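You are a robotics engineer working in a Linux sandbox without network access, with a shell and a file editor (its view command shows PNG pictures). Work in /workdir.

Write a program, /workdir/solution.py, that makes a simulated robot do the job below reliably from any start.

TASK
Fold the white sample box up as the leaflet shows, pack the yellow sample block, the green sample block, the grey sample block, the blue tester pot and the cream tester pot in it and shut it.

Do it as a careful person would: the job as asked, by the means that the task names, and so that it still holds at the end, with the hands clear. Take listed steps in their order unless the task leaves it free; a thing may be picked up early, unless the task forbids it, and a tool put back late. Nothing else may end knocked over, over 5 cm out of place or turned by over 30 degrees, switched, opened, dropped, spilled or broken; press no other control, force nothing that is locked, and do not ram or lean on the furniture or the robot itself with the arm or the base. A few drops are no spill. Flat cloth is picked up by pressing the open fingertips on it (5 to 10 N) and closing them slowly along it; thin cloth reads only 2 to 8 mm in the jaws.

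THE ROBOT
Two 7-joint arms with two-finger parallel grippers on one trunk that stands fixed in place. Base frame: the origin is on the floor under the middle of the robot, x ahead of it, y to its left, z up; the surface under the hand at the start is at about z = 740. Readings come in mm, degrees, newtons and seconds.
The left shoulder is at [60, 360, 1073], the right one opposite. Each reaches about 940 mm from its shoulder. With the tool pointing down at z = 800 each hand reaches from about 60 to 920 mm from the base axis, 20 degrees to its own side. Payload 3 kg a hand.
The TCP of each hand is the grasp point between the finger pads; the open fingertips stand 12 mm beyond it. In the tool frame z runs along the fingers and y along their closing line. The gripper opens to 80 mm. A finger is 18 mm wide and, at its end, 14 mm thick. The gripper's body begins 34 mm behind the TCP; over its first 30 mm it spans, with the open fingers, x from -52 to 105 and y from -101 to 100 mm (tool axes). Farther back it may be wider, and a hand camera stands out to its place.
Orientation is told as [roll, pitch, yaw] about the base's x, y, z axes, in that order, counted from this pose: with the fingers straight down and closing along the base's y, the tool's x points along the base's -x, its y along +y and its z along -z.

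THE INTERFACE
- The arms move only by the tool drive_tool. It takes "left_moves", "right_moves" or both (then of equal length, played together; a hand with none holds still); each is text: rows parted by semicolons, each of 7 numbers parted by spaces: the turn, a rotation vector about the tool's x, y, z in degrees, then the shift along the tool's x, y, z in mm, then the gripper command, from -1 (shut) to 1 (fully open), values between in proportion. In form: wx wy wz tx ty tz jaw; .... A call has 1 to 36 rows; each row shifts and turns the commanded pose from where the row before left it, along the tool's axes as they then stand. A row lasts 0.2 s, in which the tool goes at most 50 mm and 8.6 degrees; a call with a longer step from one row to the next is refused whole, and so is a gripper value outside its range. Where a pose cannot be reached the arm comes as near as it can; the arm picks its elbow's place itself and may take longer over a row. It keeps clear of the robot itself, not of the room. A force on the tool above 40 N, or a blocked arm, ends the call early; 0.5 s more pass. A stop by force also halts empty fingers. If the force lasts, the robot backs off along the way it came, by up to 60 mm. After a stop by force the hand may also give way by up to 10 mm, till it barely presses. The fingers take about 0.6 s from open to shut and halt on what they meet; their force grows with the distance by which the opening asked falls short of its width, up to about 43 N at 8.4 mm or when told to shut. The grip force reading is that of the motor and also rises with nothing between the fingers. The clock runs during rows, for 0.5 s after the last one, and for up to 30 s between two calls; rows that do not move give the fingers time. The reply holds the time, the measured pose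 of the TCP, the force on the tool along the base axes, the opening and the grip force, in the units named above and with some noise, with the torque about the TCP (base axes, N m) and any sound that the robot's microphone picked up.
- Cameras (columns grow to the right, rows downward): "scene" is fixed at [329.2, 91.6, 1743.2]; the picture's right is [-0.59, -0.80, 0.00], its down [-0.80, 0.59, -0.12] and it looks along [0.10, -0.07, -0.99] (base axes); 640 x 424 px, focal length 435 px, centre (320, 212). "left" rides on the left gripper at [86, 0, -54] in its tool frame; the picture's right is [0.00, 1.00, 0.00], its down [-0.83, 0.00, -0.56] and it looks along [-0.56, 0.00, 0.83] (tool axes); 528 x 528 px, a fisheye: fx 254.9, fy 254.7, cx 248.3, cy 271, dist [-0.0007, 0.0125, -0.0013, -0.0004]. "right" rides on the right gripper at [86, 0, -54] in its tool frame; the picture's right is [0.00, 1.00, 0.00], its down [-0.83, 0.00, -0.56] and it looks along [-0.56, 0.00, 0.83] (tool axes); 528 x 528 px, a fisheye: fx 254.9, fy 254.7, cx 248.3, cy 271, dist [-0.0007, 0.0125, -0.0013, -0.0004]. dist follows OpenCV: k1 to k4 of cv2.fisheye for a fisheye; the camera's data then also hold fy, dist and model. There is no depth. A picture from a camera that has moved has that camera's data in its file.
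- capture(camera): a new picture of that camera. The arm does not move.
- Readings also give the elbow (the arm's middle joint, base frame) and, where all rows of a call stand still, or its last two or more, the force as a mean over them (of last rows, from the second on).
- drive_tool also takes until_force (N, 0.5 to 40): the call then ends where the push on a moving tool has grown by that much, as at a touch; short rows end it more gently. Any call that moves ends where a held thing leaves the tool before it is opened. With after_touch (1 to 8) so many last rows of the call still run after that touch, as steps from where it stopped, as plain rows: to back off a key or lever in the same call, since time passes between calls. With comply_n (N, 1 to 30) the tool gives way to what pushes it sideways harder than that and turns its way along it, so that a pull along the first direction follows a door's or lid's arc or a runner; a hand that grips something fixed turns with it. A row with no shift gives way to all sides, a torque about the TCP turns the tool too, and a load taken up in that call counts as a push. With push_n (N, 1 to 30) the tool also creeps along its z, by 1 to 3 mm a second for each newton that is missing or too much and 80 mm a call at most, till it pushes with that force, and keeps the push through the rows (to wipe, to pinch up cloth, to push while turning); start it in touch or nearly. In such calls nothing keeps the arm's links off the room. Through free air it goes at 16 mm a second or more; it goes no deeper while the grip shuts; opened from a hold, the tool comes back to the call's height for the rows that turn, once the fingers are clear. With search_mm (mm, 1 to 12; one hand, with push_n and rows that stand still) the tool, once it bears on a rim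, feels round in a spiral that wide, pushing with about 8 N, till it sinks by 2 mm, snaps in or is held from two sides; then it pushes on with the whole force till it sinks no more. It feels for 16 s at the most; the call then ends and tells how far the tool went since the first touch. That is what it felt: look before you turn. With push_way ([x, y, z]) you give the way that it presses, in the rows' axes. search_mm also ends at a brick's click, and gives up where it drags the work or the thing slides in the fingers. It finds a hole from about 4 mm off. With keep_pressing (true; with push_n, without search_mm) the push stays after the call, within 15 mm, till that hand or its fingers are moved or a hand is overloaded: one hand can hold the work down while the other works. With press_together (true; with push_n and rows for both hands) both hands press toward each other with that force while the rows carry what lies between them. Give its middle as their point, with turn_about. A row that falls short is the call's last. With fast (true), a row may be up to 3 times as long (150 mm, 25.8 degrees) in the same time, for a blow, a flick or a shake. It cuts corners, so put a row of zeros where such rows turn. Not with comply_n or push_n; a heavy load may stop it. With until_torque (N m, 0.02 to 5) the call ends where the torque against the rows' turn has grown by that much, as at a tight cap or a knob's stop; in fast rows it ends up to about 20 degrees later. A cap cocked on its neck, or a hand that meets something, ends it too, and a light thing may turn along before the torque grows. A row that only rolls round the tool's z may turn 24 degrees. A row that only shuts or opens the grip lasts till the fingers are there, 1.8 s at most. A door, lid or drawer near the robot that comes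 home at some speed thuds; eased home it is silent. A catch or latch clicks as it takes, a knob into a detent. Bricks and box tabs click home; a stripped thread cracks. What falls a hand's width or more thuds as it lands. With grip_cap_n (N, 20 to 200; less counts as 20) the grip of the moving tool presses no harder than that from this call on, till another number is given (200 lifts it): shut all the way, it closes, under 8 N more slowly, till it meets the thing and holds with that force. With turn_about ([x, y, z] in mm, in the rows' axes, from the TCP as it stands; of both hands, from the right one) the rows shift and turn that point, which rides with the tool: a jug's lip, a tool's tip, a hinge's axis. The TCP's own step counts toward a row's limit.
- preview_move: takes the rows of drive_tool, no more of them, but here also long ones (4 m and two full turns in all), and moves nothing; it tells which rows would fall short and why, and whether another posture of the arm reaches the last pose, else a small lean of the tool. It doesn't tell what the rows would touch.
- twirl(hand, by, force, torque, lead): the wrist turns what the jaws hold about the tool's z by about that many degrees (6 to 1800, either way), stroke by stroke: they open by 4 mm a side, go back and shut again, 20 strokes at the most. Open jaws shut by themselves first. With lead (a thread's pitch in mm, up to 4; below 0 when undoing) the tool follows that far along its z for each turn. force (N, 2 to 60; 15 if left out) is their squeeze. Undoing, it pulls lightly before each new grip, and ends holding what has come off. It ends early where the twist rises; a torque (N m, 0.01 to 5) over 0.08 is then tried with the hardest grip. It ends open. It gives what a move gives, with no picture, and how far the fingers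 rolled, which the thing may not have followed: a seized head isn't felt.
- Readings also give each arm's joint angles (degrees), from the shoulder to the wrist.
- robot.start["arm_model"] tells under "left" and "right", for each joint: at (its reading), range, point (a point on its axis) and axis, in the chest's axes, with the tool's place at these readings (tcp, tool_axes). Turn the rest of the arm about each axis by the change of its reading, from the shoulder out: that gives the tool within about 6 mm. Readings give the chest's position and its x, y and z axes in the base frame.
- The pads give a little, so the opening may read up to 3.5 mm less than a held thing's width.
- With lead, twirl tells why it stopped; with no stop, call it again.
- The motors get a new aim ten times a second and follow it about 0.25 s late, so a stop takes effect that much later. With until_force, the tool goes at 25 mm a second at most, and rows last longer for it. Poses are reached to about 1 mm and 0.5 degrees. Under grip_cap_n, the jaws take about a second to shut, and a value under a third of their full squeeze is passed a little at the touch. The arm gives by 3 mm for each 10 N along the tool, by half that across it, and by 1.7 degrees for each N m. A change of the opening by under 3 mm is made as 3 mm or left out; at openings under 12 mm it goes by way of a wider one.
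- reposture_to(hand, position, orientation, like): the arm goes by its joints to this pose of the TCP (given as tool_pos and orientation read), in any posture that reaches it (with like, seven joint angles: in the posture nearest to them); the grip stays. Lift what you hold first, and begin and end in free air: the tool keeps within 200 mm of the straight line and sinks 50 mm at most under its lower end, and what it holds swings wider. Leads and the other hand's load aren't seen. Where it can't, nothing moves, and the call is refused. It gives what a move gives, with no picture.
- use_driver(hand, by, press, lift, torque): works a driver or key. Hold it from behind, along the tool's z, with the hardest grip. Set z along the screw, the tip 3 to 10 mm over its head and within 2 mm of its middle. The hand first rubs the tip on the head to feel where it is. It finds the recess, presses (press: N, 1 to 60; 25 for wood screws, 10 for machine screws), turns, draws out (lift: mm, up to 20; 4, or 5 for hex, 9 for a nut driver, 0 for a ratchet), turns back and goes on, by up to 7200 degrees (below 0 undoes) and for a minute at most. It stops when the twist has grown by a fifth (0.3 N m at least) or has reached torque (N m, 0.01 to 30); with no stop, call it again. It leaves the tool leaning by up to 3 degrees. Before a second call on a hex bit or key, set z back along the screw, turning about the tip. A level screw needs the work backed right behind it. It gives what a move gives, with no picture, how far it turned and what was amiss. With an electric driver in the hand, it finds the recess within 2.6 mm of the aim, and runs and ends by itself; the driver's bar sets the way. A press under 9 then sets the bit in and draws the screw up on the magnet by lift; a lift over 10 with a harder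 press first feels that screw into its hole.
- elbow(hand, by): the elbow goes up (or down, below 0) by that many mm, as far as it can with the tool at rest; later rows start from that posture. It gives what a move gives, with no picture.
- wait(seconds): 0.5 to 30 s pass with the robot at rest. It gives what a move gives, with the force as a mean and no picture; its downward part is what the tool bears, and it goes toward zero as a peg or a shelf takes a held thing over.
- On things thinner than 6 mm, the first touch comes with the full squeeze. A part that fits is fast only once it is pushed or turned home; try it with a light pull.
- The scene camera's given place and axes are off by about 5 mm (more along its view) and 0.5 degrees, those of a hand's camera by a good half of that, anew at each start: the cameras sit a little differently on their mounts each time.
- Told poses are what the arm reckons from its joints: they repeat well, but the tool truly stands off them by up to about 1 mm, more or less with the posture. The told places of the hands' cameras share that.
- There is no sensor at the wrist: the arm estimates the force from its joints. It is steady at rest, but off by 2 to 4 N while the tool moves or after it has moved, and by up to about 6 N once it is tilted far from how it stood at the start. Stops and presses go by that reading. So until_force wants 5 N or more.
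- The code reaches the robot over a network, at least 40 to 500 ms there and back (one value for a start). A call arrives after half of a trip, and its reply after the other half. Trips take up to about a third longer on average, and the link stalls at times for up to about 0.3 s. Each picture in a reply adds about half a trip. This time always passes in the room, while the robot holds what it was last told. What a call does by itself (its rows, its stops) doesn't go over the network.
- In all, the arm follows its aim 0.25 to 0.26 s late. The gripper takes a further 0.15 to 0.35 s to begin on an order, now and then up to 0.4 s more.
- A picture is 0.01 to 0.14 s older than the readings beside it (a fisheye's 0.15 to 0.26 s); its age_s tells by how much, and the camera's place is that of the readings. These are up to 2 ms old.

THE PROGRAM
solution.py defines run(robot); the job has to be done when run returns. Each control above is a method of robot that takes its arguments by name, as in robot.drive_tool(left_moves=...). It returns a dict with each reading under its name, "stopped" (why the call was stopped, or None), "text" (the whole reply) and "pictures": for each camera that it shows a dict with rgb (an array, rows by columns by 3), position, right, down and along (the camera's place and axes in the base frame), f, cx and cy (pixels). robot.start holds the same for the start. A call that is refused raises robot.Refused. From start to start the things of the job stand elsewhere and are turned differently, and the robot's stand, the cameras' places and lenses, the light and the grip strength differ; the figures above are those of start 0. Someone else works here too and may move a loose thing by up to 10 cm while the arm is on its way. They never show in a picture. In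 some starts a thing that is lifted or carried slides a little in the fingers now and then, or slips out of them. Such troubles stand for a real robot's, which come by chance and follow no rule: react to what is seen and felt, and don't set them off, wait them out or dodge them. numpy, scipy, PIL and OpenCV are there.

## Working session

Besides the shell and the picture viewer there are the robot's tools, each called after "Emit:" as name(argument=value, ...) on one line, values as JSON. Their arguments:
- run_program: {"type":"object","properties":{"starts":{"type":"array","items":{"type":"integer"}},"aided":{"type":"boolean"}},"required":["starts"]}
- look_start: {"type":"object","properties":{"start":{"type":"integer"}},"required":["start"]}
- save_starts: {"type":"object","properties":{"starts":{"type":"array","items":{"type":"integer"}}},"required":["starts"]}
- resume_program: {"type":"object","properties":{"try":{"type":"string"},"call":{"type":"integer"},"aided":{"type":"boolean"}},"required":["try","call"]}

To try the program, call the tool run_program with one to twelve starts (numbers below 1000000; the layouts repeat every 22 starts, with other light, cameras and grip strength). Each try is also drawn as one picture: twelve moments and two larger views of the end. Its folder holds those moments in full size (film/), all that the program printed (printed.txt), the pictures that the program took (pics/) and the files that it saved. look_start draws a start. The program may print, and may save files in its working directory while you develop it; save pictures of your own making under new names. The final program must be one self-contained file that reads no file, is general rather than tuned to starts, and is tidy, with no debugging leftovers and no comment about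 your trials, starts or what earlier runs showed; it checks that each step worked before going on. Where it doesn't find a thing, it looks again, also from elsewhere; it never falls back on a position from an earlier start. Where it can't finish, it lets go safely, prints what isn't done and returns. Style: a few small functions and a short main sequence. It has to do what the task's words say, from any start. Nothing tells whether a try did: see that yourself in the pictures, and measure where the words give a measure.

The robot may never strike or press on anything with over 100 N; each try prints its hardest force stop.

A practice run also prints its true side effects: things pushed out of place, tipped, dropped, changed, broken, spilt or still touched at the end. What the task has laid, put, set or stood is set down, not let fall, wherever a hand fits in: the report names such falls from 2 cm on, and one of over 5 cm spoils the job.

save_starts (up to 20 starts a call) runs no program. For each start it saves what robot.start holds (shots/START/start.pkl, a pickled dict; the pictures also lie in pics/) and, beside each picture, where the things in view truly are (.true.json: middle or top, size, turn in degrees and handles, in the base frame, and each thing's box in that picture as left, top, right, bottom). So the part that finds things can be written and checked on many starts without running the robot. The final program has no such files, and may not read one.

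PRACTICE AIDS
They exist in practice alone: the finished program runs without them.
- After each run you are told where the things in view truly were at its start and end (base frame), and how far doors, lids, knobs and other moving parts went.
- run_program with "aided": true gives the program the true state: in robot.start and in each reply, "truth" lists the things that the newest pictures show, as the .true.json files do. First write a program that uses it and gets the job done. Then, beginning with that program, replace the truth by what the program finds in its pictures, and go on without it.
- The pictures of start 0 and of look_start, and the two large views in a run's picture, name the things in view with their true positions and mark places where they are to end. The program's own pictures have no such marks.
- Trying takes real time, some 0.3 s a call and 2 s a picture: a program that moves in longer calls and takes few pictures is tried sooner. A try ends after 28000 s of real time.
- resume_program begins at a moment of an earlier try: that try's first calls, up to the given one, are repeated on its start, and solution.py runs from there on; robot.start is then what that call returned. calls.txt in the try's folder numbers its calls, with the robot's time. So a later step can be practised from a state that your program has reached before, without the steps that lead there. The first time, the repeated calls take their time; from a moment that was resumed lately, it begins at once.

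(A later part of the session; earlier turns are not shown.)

```bash
cd /workdir && cat src/e_fold.py
```

```text
# ---------------------------------------------------------------- folding

class Panel:
    """A panel of the blank and the finger edge that folds it, in the upright plane across its crease."""

    def __init__(self, bench, crease, out, width, turn, wedge=0, edge=None):
        self.bench, self.width = bench, width
        self.crease, self.out = np.array([*crease, 0.0]), np.array([*out, 0.0])
        self.turn = rot(np.cross(Z, self.out), wedge) @ turn
        self.edge = np.array(edge or (low_corner(turn), -14 * np.sign(turn[:, 1] @ self.out), TIP))

    def at(self, u, z):
        return self.bench.pose(self.crease + self.out * u + Z * z, self.turn, self.edge)

    def behind(self, angle, radius):
        c, s = cs(angle)
        return self.at(radius * c + 1.5 * s, 1.5 + radius * s - 1.5 * c)

    def read(self, arm):
        (p, R), box = arm.pose, self.bench.box
        d = box.local(p + R @ box.flip @ self.edge) - self.crease
        return d @ self.out, d[2]

    def sweep(self, peak):
        """The outermost poses of a fold."""
        return [self.at(self.width + 8, 3), self.behind(peak, self.width - 9), self.at(15, self.width + 15)]

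    def lifting(self, low, end):
        L = self.width
        return [self.at(L + 8, 3)] + [self.at((L - 4) * cs(a)[0], max(3, (L - 3) * cs(a)[1] - low - a / 18)) for a in range(10, end + 1, 7)]


def scoop(arm, panel, way, give=5.5, more=2.5):
    """Press on a flat panel's cut edge and lift it by friction, so that a finger can get under it."""
    L, give = panel.width, give + .4 * arm.bench.attempt
    arm.approach(0, *way)
    arm.move(panel.at(L + 7, 5))
    arm.move(panel.at(L + 7, -2), step=2)
    floor, aim = panel.read(arm)[1] - 1, L + 1.5 - give
    for _ in range(4):
        arm.move(panel.at(aim, floor), step=3)
        edge = panel.read(arm)[0]
        load = edge - aim
        if edge < L - 9:
            return arm.move(panel.at(L + 8, 3), step=10)
        if -.3 < load - give < 1:
            break
        aim -= 1.1 * (give - load)

    def arc(angle):
        c, s = cs(angle)
        press = load + more * np.interp(angle, (0, 10, 22, 40), (0, 1, 1, -1))
        return panel.at(edge - L + (L - press) * c, floor + (L - press + press * c) * s)

    c, s = cs(45)
    arm.move(*map(arc, np.r_[np.arange(0, 20, 85 / L), np.arange(20, 47, 170 / L)]))
    note('scoop', floor + 1, edge - L, load, np.hypot(*np.subtract(panel.read(arm), (edge - L, 0))) - L)
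    arm.move(panel.at((L + 6) * c, (L + 6) * s), panel.at(L + 8, (L + 6) * s), step=10)


def overbend(arm, panel, peak, dwell):
    """Push a lifted panel past upright and hold it there, since the card springs back."""
    L = panel.width
    way = panel.lifting(6, 80) + [panel.behind(a, L - 9) for a in [*range(90, peak, 8), peak]]
    arm.move(way[0])
    arm.move(*way[1:], step=8)
    arm.robot.wait(seconds=dwell)
    arm.move(*[panel.behind(a, L - 9) for a in range(peak, 70, -20)], panel.at(15, L + 15), step=15)


def half(shape, s):
    return shape[shape[:, 0] * s > 0]


def fold_side(bench, s):
    flat = np.vstack([LID, FRONT, half(SIDES, -min(s, 0))])
    lying, lifted = (Panel(bench, (81.5 * s, -28), (s, 0), 47, stance(90, 15), wedge) for wedge in (-3, 0))
    hold = Hold(bench.back, (-31 * s, 59, 3), stance(-90, -5), lambda: [lying.at(54, 0), *lifted.sweep(153)])
    prepare(bench, np.vstack([flat, half(SIDES, s)]), 200 - 45 * s, -25, hold.room, [(150, -28), (-150, -28)])
    hold.press(57 - 7 * s)
    scoop(bench.front, lying, hold.way())
    overbend(bench.front, lifted, 153, 28)
    bench.front.rest()
    bench.check_gone(half(SIDES, s), flat)


def fold_ear(bench, sx, sy):
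    """Pinch an ear and turn it about its crease."""
    arm, holder = (bench.front, bench.back)[::-sy]

    def pose(angle, yaw, up=41):
        swing = rot(Y, 8 * sx) @ rot(Z, sx * sy * angle)
        return bench.pose([81.5 * sx, 78.3 * sy, 1.5] + swing @ [0, 38 * sy - 2, up], swing @ stance(yaw), (0, 0, 0))

    def way(yaw):
        return [pose(angle, yaw) for angle in (0, 49, 98, 146, 85)]

    def best_yaw():
        return max((90, -90), key=lambda yaw: arm.plan(*way(yaw))[1])

    hold = Hold(holder, (0, 30 - 180 * sy, 3), stance(90 * sy, 10 * sy), lambda: way(best_yaw()))
    prepare(bench, np.vstack([LID, FRONT]), 185, -5, hold.room)
    hold.press(80)
    yaw = best_yaw()
    arm.approach(50, *way(yaw))
    arm.move(pose(0, yaw), step=20)
    arm.grip(0, grip_cap_n=20)
    arm.check_pinch()
    arm.move(*[pose(angle, yaw) for angle in np.linspace(0, 146, 20)[1:]])
    arm.robot.wait(seconds=10)
    arm.check_pinch()
    arm.move(*[pose(angle, yaw) for angle in np.linspace(146, 85, 9)[1:]])
    arm.grip(25)
    arm.move(pose(85, yaw, 110))
    arm.rest()


def fold_front(bench):
    """With the sides drawn upright by their back ears, roll the front wall over and press its tabs home."""
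    arm, turn = bench.front, stance(180)

    def finger(angle, back):
        (c, s), (c2, s2) = cs(angle), cs(2 * angle)
        return bench.pose((50, -81.5 + 6.6 * s + 33 * s2 - 1.5 * c2 - back, 48.8 + 6.6 * c + 33 * c2 + 1.5 * s2), turn)

    lying = Panel(bench, (50, -112.5), (0, -1), 70, stance(180, 0, 6), -2)
    hold = Hold(bench.back, (0, 90, 48), stance(-90, -3), lambda: [lying.at(77, 0), finger(35, 14), finger(72, 15)])
    prepare(bench, np.vstack([LID, FRONT]), 185, -5, hold.room, [(50, -205)])
    hold.press(78)
    bench.back.press(26, 67)
    scoop(arm, lying, hold.way(), 5, 2)
    way = Panel(bench, (50, -81.5), (0, -1), 101, turn).lifting(10, 87)
    arm.move(way[0])
    arm.move(*way[1:], step=12)
    arm.move(*[finger(angle, 14) for angle in range(0, 40, 5)], step=8)
    for jaw in (16, 32, 50):
        arm.move(*[finger(35, 14 + jaw / 2)] * 3, jaw=jaw)
    for angle, jaw in ((42, 50), (48, 52), (54, 51), (60, 41), (66, 35), (72, 30)):
        arm.move(*[finger(angle, jaw / 2)] * 3, jaw=jaw)
    arm.move(bench.pose((50, -68.4, 12.5), turn), step=4)
    bench.back.rise(72)
    for _ in range(4):
        arm.move(*[bench.pose((50, -78.2, 14.5), turn)] * 4, jaw=0, grip_cap_n=200)
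        if arm.width < 6:
            raise Trouble('the front wall is not between the fingers')
        arm.grip(14)
        arm.touch(bench.pose((50, -78.2, 1), turn), 12)
        arm.move(*[arm.aim] * 8, push_n=22)
        arm.aim = arm.pose
        if bench.clicks:
            return arm.grip(40)
    raise Trouble('the tabs did not click home')


def raise_back(bench):
    """Fold the back crease by tipping the tray over while the lid is held flat."""
    arm = bench.front

    def finger(angle, press):
        return bench.pose([0, 81.5, 1.5] + rot(X, -angle) @ [0, press - 164.5, 12], stance(90, 10), (-9, 0, TIP))

    hold = Hold(bench.back, (0, 254, 2), stance(-90, -20), lambda: [finger(0, -15), finger(45, 2), finger(92, 2), finger(56, -25)])
    prepare(bench, LID, 190, -170, hold.room, [(0, -100)])
    hold.press(80, 22)
    arm.approach(0, *hold.way())
    arm.move(above(finger(0, -15), 20), finger(0, -8))
    arm.move(finger(0, 4), step=3)
    arm.move(*[finger(angle, 4 if angle < 30 else 2) for angle in np.linspace(0, 92, 36)[1:]])
    arm.robot.wait(seconds=20)
    arm.move(*[finger(angle, 1) for angle in range(92, 55, -3)], finger(56, -25))
    arm.rest()
    bench.check_gone(TRAY, LID)


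def fold_flap(bench):
    """Bend the flap only a little: its spring against the front wall is what keeps the lid shut."""
    lying = Panel(bench, (0, 281.3), (0, 1), 39, stance(0, 0, 8), -3)
    lifted = Panel(bench, (0, 281.3), (0, 1), 39, stance(-90, -8), edge=(-9, 0, TIP))
    hold = Hold(bench.front, (0, 147, 2), stance(90), lambda: [lying.at(46, 0), *lifted.sweep(96)])
    prepare(bench, LID, 190, -170, hold.room, [(0, 343)])
    hold.press(80, 28)
    scoop(bench.back, lying, hold.way(), 4.5, 1.5)
    overbend(bench.back, lifted, 96, .5)
    bench.back.rest()
    bench.check_gone(FLAP, WINGS)


def fold_wing(bench, s, rest):
    lying, lifted = (Panel(bench, (77 * s, 255), (s, 0), 38, stance(-90, -15), wedge) for wedge in (-3, 0))
    hold = Hold(bench.front, (-10 * s, 147, 2), stance(90), lambda: [lying.at(45, 0), *lifted.sweep(160)])
    prepare(bench, np.vstack([half(WINGS, s), half(WINGS, 1)]), 195 - 40 * s, -170, hold.room, [(137 * s, 244)])
    hold.press(70, 28)
    scoop(bench.back, lying, hold.way(), 4.5, 1.5)
    overbend(bench.back, lifted, 160, 15)
    bench.back.rest()
    bench.check_gone(half(WINGS, s), rest)


def set_upright(bench):
    carry_tray(bench, prepare(bench, BENT_FLAP, 195, -170, lambda: bench.front.room_for(righting(bench, 40))), 40)
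    bench.find_box(TRAY)


def shut(bench):
    """Swing the lid over, steer its flap in behind the front wall and press it level."""
    front, back = bench.front, bench.back

    def lid(angle):
        c, s = cs(angle)
        hinge, radius, up = (1.5, 195 + angle / 12, 22) if angle <= 70 else (1.5, 179, 0)
        if angle > 90:
            hinge, radius = 48.3, np.interp(angle, (94, 118), (132, 92))
        return bench.pose((0, 81.5 + radius * c + 1.5 * s, hinge + radius * s - 1.5 * c), stance(-90, -20), (-9, 0, TIP - up))

    def flap(angle, radius=38, back=0):
        (c, s), (c2, s2) = cs(22), cs(angle)
        return bench.pose((0, 81.5 - 153 * c - radius * c2 - back, 48.3 + 153 * s - radius * s2), stance(90, 24), (-9, 0, TIP - 8))

    hold = Hold(front, (0, -80, 51), stance(90, 28), lambda: [*map(lid, range(26, 160, 26))])
    prepare(bench, TRAY, 190, -120, hold.room)
    hold.press(70, 10)
    back.go(bench.pose((0, 340, 190), stance(-90, -20)), *map(lid, range(26, 183, 26)))
    back.move(lid(26), jaw=0)
    back.move(*map(lid, range(30, 132, 4)), step=15)
    front.rise(68)
    front.move(flap(0, 90), jaw=60)
    back.move(*map(lid, [*range(134, 159, 4), 159]), step=15)
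    front.move(flap(26, 70), flap(26, 45), step=15)
    front.move(flap(26, 39), *map(flap, range(29, 88, 3)), step=3)
    for angle, way in ((161, 1), (163, 3), (165, 5), (167, 6.5), (169, 8)):
        back.move(lid(angle), step=1.5)
        front.move(flap(86, 38, way), step=3)
    front.move(flap(86, 38, 20), step=3)
    front.move(flap(0, 130))
    back.move(*map(lid, range(170, 183)))
    back.robot.wait(seconds=20)
    back.move(above(back.aim, 25), step=2)
    bench.survey()
    inside = bench.box.origin + grid((-63, 63, 7), (-63, 63, 7), (0, 0, 1))
    if any(fit_item(bench.views, name, inside, 3) for name in ('yellow sample block', 'blue tester pot')):
        raise Trouble('the lid did not stay shut')


# ---------------------------------------------------------------- the job

def steps():
    """The job as (what is done, function, arguments), in the leaflet's order."""
    return [('find the blank', get_ready),
            *[('fold a side up', fold_side, s) for s in (-1, 1)],
            *[('fold an ear in', fold_ear, sx, sy) for sy in (-1, 1) for sx in (1, -1)],
            ('fold the front wall', fold_front),
            ('fold the back wall up', raise_back),
            ('fold the flap in', fold_flap),
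            ('fold the near wing in', fold_wing, -1, half(WINGS, 1)),
            ('fold the far wing in', fold_wing, 1, BENT_FLAP),
            ('set the box on its base', set_upright),
            *[(f'pack a {slot[0]}', pack, slot) for slot in SLOTS],
            ('shut the lid', shut)]


def insist(bench, step, *arguments):
    """Do a step, and begin it again from a new look when it goes wrong."""
    for bench.attempt in range(5):
        try:
            step(bench, *arguments)
            return True
        except (Trouble, bench.robot.Refused) as trouble:
            print('Trouble:', trouble)
    return False


def run(robot):
    bench, todo = Bench(robot), steps()
    while todo and insist(bench, *todo[0][1:]):
        todo.pop(0)
    insist(bench, Bench.rest)
    print('Not done: ' + ', '.join(step[0] for step in todo) if todo else 'The box is folded, packed and shut.')
```

```bash
cd /workdir && cat dev/hook.py && cat mk && cat pr && cat dv && ls && ls runs* 2>/dev/null | tail -5
```

```text
# ================================================================ DEV HOOK
import json, time, traceback
TRUTH, CALLS, CLOCK, SHOWN = {}, [0], [0], {}


say = print


def print(*a, **k):
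    with open('log.txt', 'a') as f:
        say(*a, file=f, **k)
    if a and str(a[0]).startswith(('FAILED', 'Trouble', 'END')):
        say(STEP[0], *[str(x)[:110] for x in a])


STEP, BENCH = [0], []


def peek(tag, arm):
    if PEEK:
        r = arm.bench.robot.wait(seconds=.5)
        for a in arm.bench.arms:
            arm.bench.robot.capture(camera=a.name)
        print('     ', tag, 'tip', np.round(arm.bench.box.local(arm.pose[0] + arm.pose[1][:, 2] * TIP), 1), 'w', arm.width, 'F', np.round(r[arm.name + '_wrist_force']), end='')
        hinges()


def note(tag, *v):
    print('   ', tag, *[np.round(x, 1) if not isinstance(x, str) else x for x in v])


class Spy:
    def __init__(self, robot):
        self.r, self.start, self.Refused = robot, robot.start, robot.Refused

    def __getattr__(self, name):
        def call(**k):
            r = getattr(self.r, name)(**k)
            CALLS[0] += 1
            CLOCK[0] = r.get('time_s', CLOCK[0])
            if name != 'capture' and BENCH and BENCH[0].box:
                b, f = BENCH[0], [f for f in traceback.extract_stack() if f.name not in ('call', 'move', 'grip', 'touch', 'press', 'g')][-1]
                line = '%d %s:%d ' % (CALLS[0], f.name, f.lineno)
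                for tag, a in (('F', b.front), ('B', b.back)) if hasattr(b, 'front') else ():
                    p, o = np.array(r[a.name + '_tool_pos']), r[a.name + '_orientation']
                    p = b.box.local(p + (Rotation.from_euler('xyz', o, degrees=True).as_matrix() @ DOWN)[:, 2] * TIP)
                    if p[2] < 300:
                        line += '%s(%.1f %.1f %.1f) w%.1f f[%d %d %d] ' % (tag, *p, r[a.name + '_gripper_width'], *np.round(np.array(r[a.name + '_wrist_force']) @ b.box.axes))
                say(line + str(r['stopped'] or '')[:260], file=open('replies.txt', 'a'))
            if name == 'capture':
                TRUTH.update({t['name']: dict(t, at=CALLS[0]) for t in r.get('truth', [])})
            if (r.get('stopped') and ('until_force' not in k or 'its limit' in r['text'])) or 'out of reach' in r['text']:
                print('    !! call', CALLS[0], ['%s:%d' % (f.name, f.lineno) for f in traceback.extract_stack()[-4:-2]], str(r['stopped'])[:70], [l[:150] for l in r['text'].split('\n') if 'out of reach' in l], *[np.round(r[n + '_joint angles']).astype(int).tolist() for n in ('left', 'right')])
            if 'heard' in r['text']:
                print('    >> call', CALLS[0], [l for l in r['text'].split('\n') if 'heard' in l])
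            return r
        return call


def hinges():
    b = TRUTH.get('white sample box')
    if b:
        now = {''.join(w[0] for w in n[17:].split()): round(t.get('now', 0)) for n, t in sorted(TRUTH.items()) if n.startswith('white sample box ')}
        now['tilt'] = round(b['tilt'])
        print('', *['%s=%d' % (k, v) for k, v in now.items() if abs(v - SHOWN.get(k, 0)) > 1], end='')
        SHOWN.update({k: v for k, v in now.items() if abs(v - SHOWN.get(k, 0)) > 1})
    print()


def err(name, x, y, yaw, period=360):
    t = TRUTH.get(name)
    return '%s(%.1f %.1f %.1f)' % (name.split()[0], x - t['centre'][0], y - t['centre'][1], wrap(yaw - t['yaw'], period)) if t else ''


def spy(owner, name, after):
    f = owner[name] if isinstance(owner, dict) else getattr(owner, name)

    def g(*a, **k):
        r = f(*a, **k)
        after(r, *a)
        return r
    g.__name__ = name
    owner.__setitem__(name, g) if isinstance(owner, dict) else setattr(owner, name, g)


SCORE, SCORES = [0], []
spy(globals(), 'fit', lambda r, *a: SCORE.__setitem__(0, r[1]))
spy(Bench, 'find_box', lambda r, b, *a: (print('    call', CALLS[0], 'box', np.round([r.x, r.y, r.yaw], 1), *SCORES, err('white sample box', r.x, r.y, r.yaw, 180)[5:], end=''), hinges(), SCORES.clear()))
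def items_seen(r, b, *a):
    bad = [err(n, i.frame.x, i.frame.y, i.frame.yaw * i.block, 180 if i.block else 1e-3) for n, i in b.items.items() if n in TRUTH and np.hypot(*(i.frame.origin[:2] - TRUTH[n]['centre'][:2])) > 5.5]
    if bad or len(b.items) + len(b.packed) < 5:
        print('    items', len(b.items), *bad)


spy(Bench, 'find_items', items_seen)
spy(Bench, 'fit_box', lambda r, b, v, shape, far, step: SCORES.append('%d:%.2f' % (far, r[1])))
spy(Bench, 'find_leaflet', lambda r, b, f: note('leaflet', [b.leaflet.x, b.leaflet.y, b.leaflet.yaw], SCORE[0] * 10))
spy(Bench, 'tour', lambda r, b, a: note('tour', a.name))
spy(Bench, 'find_end', lambda r, b: note('end', b.end))
spy(globals(), 'calibrate', lambda r, *a: note('mount', r))
spy(globals(), 'take', lambda r, b, arm, item, *a: note('took', item.name, arm.name, arm.width, err(item.name, b.items[item.name].frame.x, b.items[item.name].frame.y, b.items[item.name].frame.yaw, 180)))


def save(*a):
    say(*a, file=open('states.txt', 'a'), flush=True)


def dump(b):
    F = lambda f: f and [round(float(v), 2) for v in (f.x, f.y, f.yaw)] + [f.side]
    return json.dumps(dict(call=CALLS[0], leaflet=F(b.leaflet), end=float(b.end), box=F(b.box), upright=b.upright, packed=b.packed, clicks=b.clicks,
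                           items={n: F(i.frame)[:3] for n, i in b.items.items()}, mounts=[np.round(a.mount, 2).tolist() for a in b.arms]))


def run(robot):
    b = Bench(Spy(robot))
    BENCH.append(b)
    if STATE:
        CALLS[0] = STATE['call']
        b.leaflet, b.box, b.upright, b.packed = Frame(*STATE['leaflet']), Frame(*STATE['box']), STATE['upright'], STATE['packed']
        b.end = STATE['end']
        b.items = {n: Item(n, *v) for n, v in STATE['items'].items()}
        b.back, b.front = b.arms[::b.box.side]
        for a, m in zip(b.arms, STATE['mounts']):
            a.mount = np.array(m)
    if 'test' in globals():
        return test(b)
    for i, (name, step, *arguments) in list(enumerate(steps()))[FIRST:LAST + 1]:
        save('STATE', i, dump(b))
        STEP[0] = i
        print('==', i, name, 't=%d' % CLOCK[0], 'cpu=%d' % time.process_time())
        try:
            assert insist(b, step, *arguments)
        except Exception as e:
            print('FAILED', repr(e), [(f.name, f.lineno) for f in traceback.extract_tb(e.__traceback__)][1:])
            break
    else:
        b.rest()
        save('STATE', i + 1, dump(b))
    for c in ('left', 'right', 'scene'):
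        b.robot.capture(camera=c)
    hinges()
    print('END', CALLS[0], *['%s=%d' % kv for kv in SHOWN.items()])
#!/usr/bin/env python3
"""./mk [last] | ./mk RUN FIRST [LAST] | ./mk final"""
import os, sys, glob, json
a=sys.argv[1:]; src=''.join(open(f).read() for f in sorted(glob.glob('/workdir/src/[a-e]_*.py')))
if a==['final']: open('/workdir/solution.py','w').write(src); sys.exit()
state,first,last=None,0,99
if len(a)==1: last=int(a[0])
if len(a)>1:
    d=glob.glob('/workdir/runs/%03d_start%s'%(int(a[0].split(':')[0]),(a[0]+':*').split(':')[1]))[0]; first=int(a[1]); last=int(a[2]) if len(a)>2 else 99
    state=[json.loads(l.split(' ',2)[2]) for l in open(d+'/states.txt') if l.startswith('STATE %d '%first)][-1]
    print('resume',d.split('/')[-1],'call',state['call'])
open('/workdir/solution.py','w').write(src+open('/workdir/dev/hook.py').read()+'\nSTATE, FIRST, LAST, PEEK = %r, %d, %d, %r\n'%(state,first,last,bool(os.environ.get('PEEK'))))
#!/bin/bash
# pr RUN [START]
for d in /workdir/runs/$(printf %03d $1)_start${2:-*}; do echo "# $(basename $d)"; cat $d/log.txt 2>/dev/null || grep -v ^STATE $d/printed.txt; done
#!/bin/bash
# mock with moves shown
V=1 ./dall "$@" >/dev/null; for s in "$@"; do cut -c1-${W:-330} /tmp/dry$s.txt | grep -v '^      q' | grep -v '^  [0-9]*:' | sed 's/  */ /g' | if [ -z "$M" ]; then grep -v -- '->'; else cat; fi; done
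bak
d3
dall
dev
dv
mk
pics
pr
pv
runs
shots
solution.py
src
start0
truth.py
v
071_start1
071_start13
071_start20
071_start5
072_start13
```

```bash
cd /workdir && ./pr 71 5 | cut -c1-220 | head -50; ./pr 72 13 | cut -c1-260 | head -30
```

```text
# 071_start5
== 0 find the blank t=0 cpu=0
    leaflet [503.8  37.4  98.5] 7.7
    end 440
    tour left
    mount [ 2.1  0.3  9.9 -0.8 -1.3  1. ]
    tour right
    mount [ 3.8 -2.6 -6.8 -0.1 -0.8 -1.8]
    leaflet [502.8  44.9  98.3] 9.7
== 1 fold a side up t=65 cpu=10
    call 44 box [732.5  25.6   0. ] 8:0.51 120:0.51 (-1.5 -1.4 0.0)
    took yellow sample block right 39.5 yellow(1.1 -2.5 0.7)
    call 66 box [7.329e+02 2.550e+01 3.000e-01] 4:0.10 4:0.57 104:0.10 104:0.57 8:0.58 120:0.58 (-1.1 -1.5 0.3)
    took blue tester pot left 40.6 blue(-1.1 0.7 18.9)
    call 88 box [ 7.346e+02  2.440e+01 -3.000e-01] 4:0.09 4:0.48 104:0.10 104:0.48 8:0.58 120:0.58 (-1.4 -0.6 -0.3)
    took cream tester pot left 40.6 cream(1.6 0.0 0.6)
    call 110 box [ 7.35e+02  2.44e+01 -4.00e-01] 4:0.18 4:0.57 104:0.18 104:0.57 8:0.62 120:0.62 (-1.0 -0.6 -0.4)
    call 129 box [754.2  22.6   3.4] 4:0.21 4:0.59 104:0.21 104:0.59 8:0.29 120:0.62 (-0.8 -1.4 -0.6)
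    call 148 box [762.7  23.    5.5] 4:0.22 4:0.60 104:0.22 104:0.59 8:0.60 120:0.62 (-0.3 -1.0 -0.5)
    scoop -0.0 -5.8 4.8 -2.5
    !! call 173 ['rest:426', 'rise:339'] None ['right hand out of reach, approached as far as the arm can: row 1 (row 1: the arm would meet the other arm; short by 23.0 mm and 0.0 degrees)']
Trouble: the right arm was held up
    call 187 box [767.6  22.2   6.3] 4:0.20 4:0.51 104:0.20 104:0.51 8:0.63 120:0.63 (-0.4 -0.8 0.3)
    scoop -0.1 -8.9 5.5 -3.0
    !! call 212 ['rest:426', 'rise:339'] None ['right hand out of reach, approached as far as the arm can: row 1 (row 1: the arm would meet the other arm; short by 14.0 mm and 0.0 degrees)']
Trouble: the right arm was held up
    call 226 box [772.9  22.1   6.7] 4:0.12 4:0.51 104:0.12 104:0.51 8:0.41 120:0.41 (-0.1 -0.9 -0.3) ls=13
Trouble: the right arm has no room
    call 244 box [775.2  21.1   6.8] 4:0.07 4:0.32 104:0.10 104:0.32 8:0.40 120:0.40 (0.2 -0.9 -0.2) ls=82
Trouble: the right arm has no room
    call 262 box [776.6  20.    6.8] 4:0.07 4:0.34 104:0.10 104:0.34 8:0.40 120:0.40 (-0.4 -1.0 -0.2)
    !! call 274 ['fold_side:916', 'scoop:872'] stopped in row 3 (right hand): the force on the tool passed its limit  []
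Trouble: the right arm was held up
FAILED AssertionError() []

END 277 ls=82
# 072_start13
left [24.4, 74.0, 9.7, 47.2, -5.9, 56.5, -57.3] [750. -37. 755.]
right [-31.8, 49.2, 52.7, 117.0, -42.5, 33.8, -47.1] [ 606. -116.  818.]
(-10, 0, 0) [[24.4, 74.0, 9.7, 47.2, -5.9, 56.5, -57.3], [-32.4, 48.2, 52.9, 119.1, -42.7, 32.7, -46.3]]
(-10, 0, 0) [[24.4, 74.0, 9.7, 47.2, -5.9, 56.5, -57.3], [-32.9, 47.2, 53.1, 121.1, -42.9, 31.6, -45.6]]
(-10, 0, 0) [[24.4, 74.0, 9.7, 47.2, -5.9, 56.5, -57.3], [-33.4, 46.1, 53.3, 123.0, -43.1, 30.6, -44.8]]
(0, -10, 0) [[24.4, 74.0, 9.7, 47.2, -5.9, 56.5, -57.3], [-34.8, 45.9, 53.5, 123.7, -42.9, 30.5, -45.9]]
(0, -10, 0) [[24.4, 74.0, 9.7, 47.2, -5.9, 56.5, -57.3], [-36.3, 45.6, 53.7, 124.5, -42.8, 30.4, -46.9]]
(0, -10, 0) [[24.4, 74.0, 9.7, 47.2, -5.9, 56.5, -57.3], [-37.7, 45.3, 54.0, 125.1, -42.6, 30.4, -48.0]]
(0, 0, 10) [[24.4, 74.0, 9.7, 47.2, -5.9, 56.5, -57.3], [-38.8, 44.2, 55.4, 125.6, -41.6, 31.2, -48.3]]
(0, 0, 10) [[24.4, 74.0, 9.7, 47.2, -5.9, 56.5, -57.3], [-39.9, 43.4, 57.0, 125.8, -40.5, 32.1, -48.9]]
(0, 0, 10) [[24.4, 74.0, 9.7, 47.2, -5.9, 56.5, -57.3], [-41.1, 42.5, 58.5, 126.0, -39.4, 33.1, -49.4]]
```

```bash
cd /workdir && cat dev/mock.py | head -150; cat dall
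```

```text
"""Kinematic stand-in for the robot: follows rows by pseudo-inverse, records clearances."""
import os, sys, inspect, numpy as np
sys.path[:0]=['/workdir/dev']
from scipy.spatial.transform import Rotation as Rot
from ik import frames, postures, spheres, LIM, mir
DOWN=np.diag([-1.,1,-1])
BOXES=[((-24,-102,-100),(24,102,-34),'body'),((-52,-16,-86),(-22,16,-44),'block'),((22,-22,-80),(105,22,-34),'cam'),((-30,-90,-175),(30,0,-120),'grip')]
def boxpts(lo,hi,s=22):
    ax=[np.linspace(a,b,max(2,int((b-a)/s)+2)) for a,b in zip(lo,hi)]
    P=np.stack(np.meshgrid(*ax),-1).reshape(-1,3); return P[((P==lo)|(P==hi)).sum(1)>=2]
PTS=[boxpts(np.array(a),np.array(b)) for a,b,_ in BOXES]; PN=sum([[n]*len(p) for p,(_,_,n) in zip(PTS,BOXES)],[]); PTS=np.vstack(PTS)
def rx(a,k):
    c,s=np.cos(np.radians(a)),np.sin(np.radians(a))
    return np.array([[c,0,s],[0,1,0],[-s,0,c]]) if k==1 else np.array([[c,-s,0],[s,c,0],[0,0,1]])
OFF=[(0,0,0),(0,0,0),(0,0,0),(82.5,0,316),(-82.5,0,384),(0,0,0),(-88,0,0)]
def fkj(q):
    R=np.eye(3); p=np.array([60,-360,1073.]); A=[];O=[]
    for i,k in enumerate((2,1,2,1,2,1,2)):
        p=p+R@OFF[i]; A.append(R[:,k]); O.append(p); R=R@rx(q[i],k)
    p=p+R[:,2]*207; A=np.array(A)
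    return p,R,np.vstack([np.cross(A,p-np.array(O)).T/1000,A.T])
def follow(q,p,R):
    q=q.copy()
    for _ in range(30):
        p0,R0,J=fkj(q); e=np.r_[(p-p0)/1000,Rot.from_matrix(R@R0.T).as_rotvec()]
        if np.abs(e[:3]).max()<2e-4 and np.abs(e[3:]).max()<1e-3: return q,0
        for _ in range(3):
            d=np.degrees(J.T@np.linalg.solve(J@J.T+1e-5*np.eye(6),e)); d*=min(1,4/np.abs(d).max())
            bad=((q+d<LIM[:,0])|(q+d>LIM[:,1]))
            if not bad.any(): break
            J[:,bad]=0
        q=np.clip(q+d,LIM[:,0],LIM[:,1])
    return q,np.linalg.norm(e[:3])*1000+np.degrees(np.linalg.norm(e[3:]))
def shape(h,q):
    p,R,_=fkj(q); M=mir(h); C,r,n=spheres(h,q)
    return dict(p=M@p,R=M@R,C=C[0],r=r,n=n,P=(p+PTS@R.T)@M)
def boxd(s,P):
    L=(P-s['p'])@s['R']; D=[]
    for lo,hi,_ in BOXES:
        d=np.maximum(lo-L,L-hi); D.append(np.linalg.norm(np.maximum(d,0),axis=1)+np.minimum(d.max(1),0))
    return np.array(D)
def clear(a,b):
    out=[]; D=np.linalg.norm(a['C'][:,None]-b['C'][None],axis=2)-a['r'][:,None]-b['r']
    i,j=np.unravel_index(D.argmin(),D.shape); arm=(D.min(),a['n'][i]+'/'+b['n'][j])
    for s,t in ((a,b),(b,a)):
        for D,nm in ((boxd(s,t['C'])-t['r'],t['n']),(boxd(s,t['P']),PN)):
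            i,j=np.unravel_index(D.argmin(),D.shape); out.append((D.min(),BOXES[i][2]+'/'+nm[j]))
    return arm,min(out)
def leafd(s,leaf):
    (cx,cy),yaw=leaf; R=rx(yaw,2); P=np.vstack([s['C'],s['P'],s['p']]); r=np.r_[s['r'],np.zeros(len(PTS)),12]
    L=(P-[cx,cy,740])@R   # front foot at local y=-96, leaning back to y=+34 at z=265
    u=np.array([0,130,265])/295.2; n=np.array([0,-265,130])/295.2; L=L-[0,-96,0]
    d=np.stack([np.abs(L[:,0])-210,np.abs(L@u-147.6)-147.6,np.abs(L@n+4)-4],1)
    D=np.linalg.norm(np.maximum(d,0),axis=1)+np.minimum(d.max(1),0)-r; i=D.argmin()
    return D[i],(s['n']+PN+['tcp'])[i]
class Mock:
    door=392
    class Refused(Exception): pass
    def __init__(s,ql,qr,leaf=None,depth=1):
        s.q={'left':np.array(ql,float),'right':np.array(qr,float)}; s.w={'left':80,'right':80}; s.leaf=leaf; s.rec={}; s.depth=depth
        s.sh={h:shape(h,s.q[h]) for h in s.q}; s.cmd={h:s.pose(h) for h in s.q}; s.start=s.reply()
    def pose(s,h):
        p,R,_=fkj(s.q[h]); M=mir(h); return M@p,M@R@M
    def reply(s,stopped=None):
        r={'stopped':stopped,'text':'','time_s':0,'truth':[],'pictures':{}}
        for h in s.q:
            p,R=s.pose(h); r.update({h+'_tool_pos':p.tolist(),h+'_orientation':Rot.from_matrix(R@DOWN).as_euler('xyz',degrees=True).tolist(),h+'_wrist_force':[0,0,0],h+'_ft_torque':[0,0,0],h+'_gripper_width':s.w[h],h+'_joint angles':s.q[h].tolist(),h+'_finger_force':0})
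        return r
    def tag(s):
        f=sys._getframe(); st=[]
        while f:
            if f.f_code.co_filename=='sol': st.append(f)
            f=f.f_back
        st=st[::-1]; d=min(s.depth,len(st)-1)
        return '%s:%d %s'%(st[d-1].f_code.co_name,st[d-1].f_lineno,st[d].f_code.co_name)
    def check(s,h,tag,err=0):
        s.sh[h]=shape(h,s.q[h]); q=s.q[h]; arm,hand=clear(s.sh['left'],s.sh['right']); R=s.rec.setdefault(tag,{})
        E=frames(q)[1][0][0]
        v={'arm':arm,'hand':hand,'lim':(np.minimum(q-LIM[:,0],LIM[:,1]-q).min(),h[0]+str(np.minimum(q-LIM[:,0],LIM[:,1]-q).argmin()+1)),'q4':(q[3],h[0]),'q6':(abs(q[5]) if abs(q[4])<45 else 45,h[0]),'err':(-err,h[0])}
        sh=s.sh[h]; P=np.vstack([sh['C'],sh['P']]); r=np.r_[sh['r'],np.zeros(len(PTS))]; sg=np.sign(s.leaf[1]); vv=((P-[*s.leaf[0],0])@rx(s.leaf[1],2))[:,1]
        v['door']=((np.hypot(np.maximum(0,s.door-sg*P[:,1]),np.maximum(0,np.abs(P[:,0]+90*sg-s.leaf[0][0])-22))-r).min(),h[0]); v['side']=((np.maximum(992-s.door+sg*P[:,1],P[:,2]-740-np.clip(361+vv,130,265))-r).min(),h[0])
        if s.leaf: d,n=leafd(s.sh[h],s.leaf); v['leaf']=(d,h[0]+n)
        if os.environ.get('B') and min(v['door'][0],v['hand'][0])<0: print('  B',tag,h[0],s.pose(h)[0].round(),q.round().astype(int),E.round(),round(v['door'][0]),round(v['hand'][0]),v['hand'][1])
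        for k,x in v.items():
            if k not in R or x[0]<R[k][0]: R[k]=(x[0],x[1]+'@'+h[0]+sys._getframe(1).f_code.co_name[0]+'%d'%(s.pose(h)[0][2]-740))
    def drive_tool(s,left_moves=None,right_moves=None,until_force=None,**kw):
        tag=s.tag()
        for h,txt in (('left',left_moves),('right',right_moves)):
            if not txt: continue
            rows=[list(map(float,r.split())) for r in txt.split(';')]; assert len(rows)<=36
            for i,v in enumerate(rows):
                assert np.linalg.norm(v[:3])<=8.6 and np.linalg.norm(v[3:6])<=50,v
                p,R=s.cmd[h]; s.w[h]=max(3,(v[6]+1)*40)
                if not any(v[:6]): continue
                p,R=s.cmd[h]=p+R@v[3:6],R@Rot.from_rotvec(v[:3],degrees=True).as_matrix(); M=mir(h)
                s.q[h],err=follow(s.q[h],M@p,M@R@M); s.check(h,tag,err)
                if until_force and i>=len(rows)*.55: s.cmd[h]=s.pose(h); return s.reply('touch')
        return s.reply()
    def reposture_to(s,hand,position,orientation,like):
        R=Rot.from_euler('xyz',orientation,degrees=True).as_matrix()@DOWN; Q=postures(hand,np.array(position),R,1); tag=s.tag()
        if not len(Q): s.check(hand,tag,999); s.cmd[hand]=np.array(position),R; return s.reply()
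        Q2=Q.copy(); Q2[:,:3]=(Q[:,:3]*[1,-1,1]+[360,180,360])%360-180; Q=np.vstack([Q,Q2]); Q=np.vstack([Q,like]) if np.abs(fkj(np.array(like))[0]-mir(hand)@position).max()<1 else Q
        q0,q1=s.q[hand],Q[np.linalg.norm(Q-like,axis=1).argmin()]
        if os.environ.get('Q'): print('  Q',tag,hand[0],np.round(position).astype(int),q1.round().astype(int))
        if q1[3]>162: print('REFUSED q4',tag)
        for t in np.linspace(0,1,10)[1:]:
            s.q[hand]=q0+(q1-q0)*t; s.check(hand,tag)
        s.cmd[hand]=s.pose(hand); return s.reply()
    def wait(s,seconds): return s.reply()
    def capture(s,camera): return s.reply()
    def report(s,all=False):
        LIMS={'arm':20,'hand':8,'lim':5,'q4':35,'q6':8,'err':-.5,'leaf':10,'door':10,'side':5}
        for tag,R in s.rec.items():
            t=' '.join('%s %d %s'%(k,*v)+';' for k,v in R.items() if all or v[0]<LIMS[k])
            if t: print('  ',tag,'|',t)
def load(path='/workdir/solution.py'):
    G={'print':lambda *a,**k:None,'open':lambda *a:open('/dev/null','w')}; exec(compile(open(path).read(),'sol','exec'),G); return G
    
_load=load
def load(path='/workdir/solution.py'):
    G=_load(path); rd=G['Panel'].read
    G['Panel'].read=lambda s,arm:(max(rd(s,arm)[0],s.width+1),0.)
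    return G
#!/bin/bash
# mock over layouts
echo "$@" | tr ' ' '\n' | OMP_NUM_THREADS=1 xargs -P2 -I{} sh -c 'timeout 500 python3 dev/dry2.py {} > /tmp/dry{}.txt 2>&1'
for s in "$@"; do grep -v '^   ' /tmp/dry$s.txt | tail -${N:-5} | cut -c1-${W:-330}; grep '^   [0-9R]' /tmp/dry$s.txt | cut -c1-110 | head -${N:-5}; done
```

```bash
cd /workdir && for d in runs/06[4-9]* runs/07[01]*; do [ -f $d/log.txt ] && echo "$(basename $d): $(awk '/^==/{st=$2} /scoop -?[0-9]/{printf "[%s: %s %s %s %s] ", st,$2,$3,$4,$5}' $d/log.txt)"; done; sed -n '/^16[0-9] /p;/^17[0-3] /p' runs/071_start5/replies.txt | cut -c1-150
```

```text
064_start0: [1: 0.3 -3.2 6.1 -1.0] [2: 0.3 -4.1 5.4 -0.6] [7: 0.3 -0.4 4.9 -0.9] [9: 0.3 -0.5 4.4 -0.4] [10: 0.3 0.5 4.5 -0.4] [11: 0.0 -1.8 4.4 -0.1] 
064_start16: [1: -0.0 -1.1 5.4 -2.4] [2: -0.1 -4.2 5.1 -3.1] [7: 0.1 -0.7 5.0 -1.0] 
064_start2: [1: 0.1 -1.5 5.4 -2.9] [2: 0.0 -2.9 5.3 -2.0] [7: 0.2 -0.9 4.9 -0.8] [9: 0.1 0.7 4.4 -0.4] [10: 0.3 -1.8 4.4 -1.1] [11: 0.5 -0.2 4.3 -0.3] 
064_start21: [1: -0.0 -1.0 5.7 -3.1] [2: -0.0 -4.2 5.2 -2.3] [7: -0.2 0.0 4.9 -0.7] [9: -0.3 -0.6 4.6 -0.2] [10: 0.1 1.2 4.2 -1.3] [11: 0.1 -2.5 4.5 -0.1] 
065_start0: [7: 0.3 -0.4 4.9 -0.6] 
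066_start0: [7: 0.3 -0.2 4.9 -0.1] 
067_start0: [7: 0.2 0.1 4.8 -1.5] 
068_start16: 
069_start2: 
071_start1: [1: -0.6 -4.6 5.3 -2.9] [1: -0.4 -4.4 5.6 -2.9] [2: -0.5 -3.6 5.3 -0.6] [7: -0.2 0.2 4.9 0.2] 
071_start13: [1: 0.2 -5.3 5.2 -2.1] [1: 0.3 -7.2 5.1 -3.3] 
071_start20: [1: 0.1 -4.9 5.4 -1.7] [1: 0.4 -6.9 5.2 -2.9] [2: 0.4 -3.2 5.4 -2.9] [7: 0.4 -0.0 4.9 -0.4] [9: 0.0 -1.0 4.5 0.4] [10: 0.1 -0.9 4.3 -2.3] 
071_start5: [1: -0.0 -5.8 4.8 -2.5] [1: -0.1 -8.9 5.5 -3.0] 
160 scoop:872 F(-148.7 -19.6 8.1) w0.0 f[1 -1 1] B(34.4 48.6 3.7) w63.7 f[-7 4 26] 
161 scoop:873 F(-148.9 -20.1 3.0) w0.0 f[0 0 4] B(34.5 48.5 3.7) w63.7 f[-5 4 25] 
162 scoop:876 F(-139.8 -20.0 2.7) w0.0 f[-6 -2 5] B(34.6 48.3 3.7) w63.7 f[-4 3 25] 
163 scoop:876 F(-137.7 -20.4 2.9) w0.0 f[-13 -3 5] B(34.7 48.4 3.8) w63.7 f[-3 3 24] 
164 scoop:876 F(-137.2 -20.3 2.9) w0.0 f[-18 -5 8] B(34.8 48.9 3.7) w63.7 f[-1 3 24] 
165 scoop:876 F(-136.5 -20.3 2.9) w0.0 f[-17 -5 8] B(35.2 49.0 3.7) w63.7 f[-2 4 25] 
166 scoop:891 F(-122.9 -20.0 32.6) w0.0 f[-6 -2 -1] B(37.9 49.5 3.7) w63.4 f[5 2 25] 
167 scoop:893 F(-150.0 -20.2 40.4) w0.0 f[1 -1 0] B(37.9 49.4 3.7) w63.2 f[4 2 25] 
168 overbend:900 F(-150.6 -20.5 5.7) w0.0 f[2 0 -1] B(37.8 49.4 3.7) w63.2 f[4 3 25] 
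169 overbend:901 F(-62.2 -19.4 22.3) w0.0 f[2 1 0] B(37.5 49.3 3.7) w63.2 f[3 3 26] 
170 overbend:902 F(-62.3 -19.5 22.2) w0.0 f[2 1 0] B(36.5 48.6 3.6) w63.4 f[1 2 26] 
171 overbend:903 F(-110.3 -20.1 62.3) w0.0 f[2 0 0] B(36.5 48.6 3.6) w63.4 f[1 2 26] 
172 rise:337 F(-110.5 -20.2 62.8) w0.0 f[2 0 0] B(36.5 48.6 3.6) w63.4 f[1 2 26] 
173 rise:339 F(-110.5 -20.1 62.8) w0.0 f[2 0 0] B(36.5 48.6 3.6) w63.4 f[1 2 26] 
```

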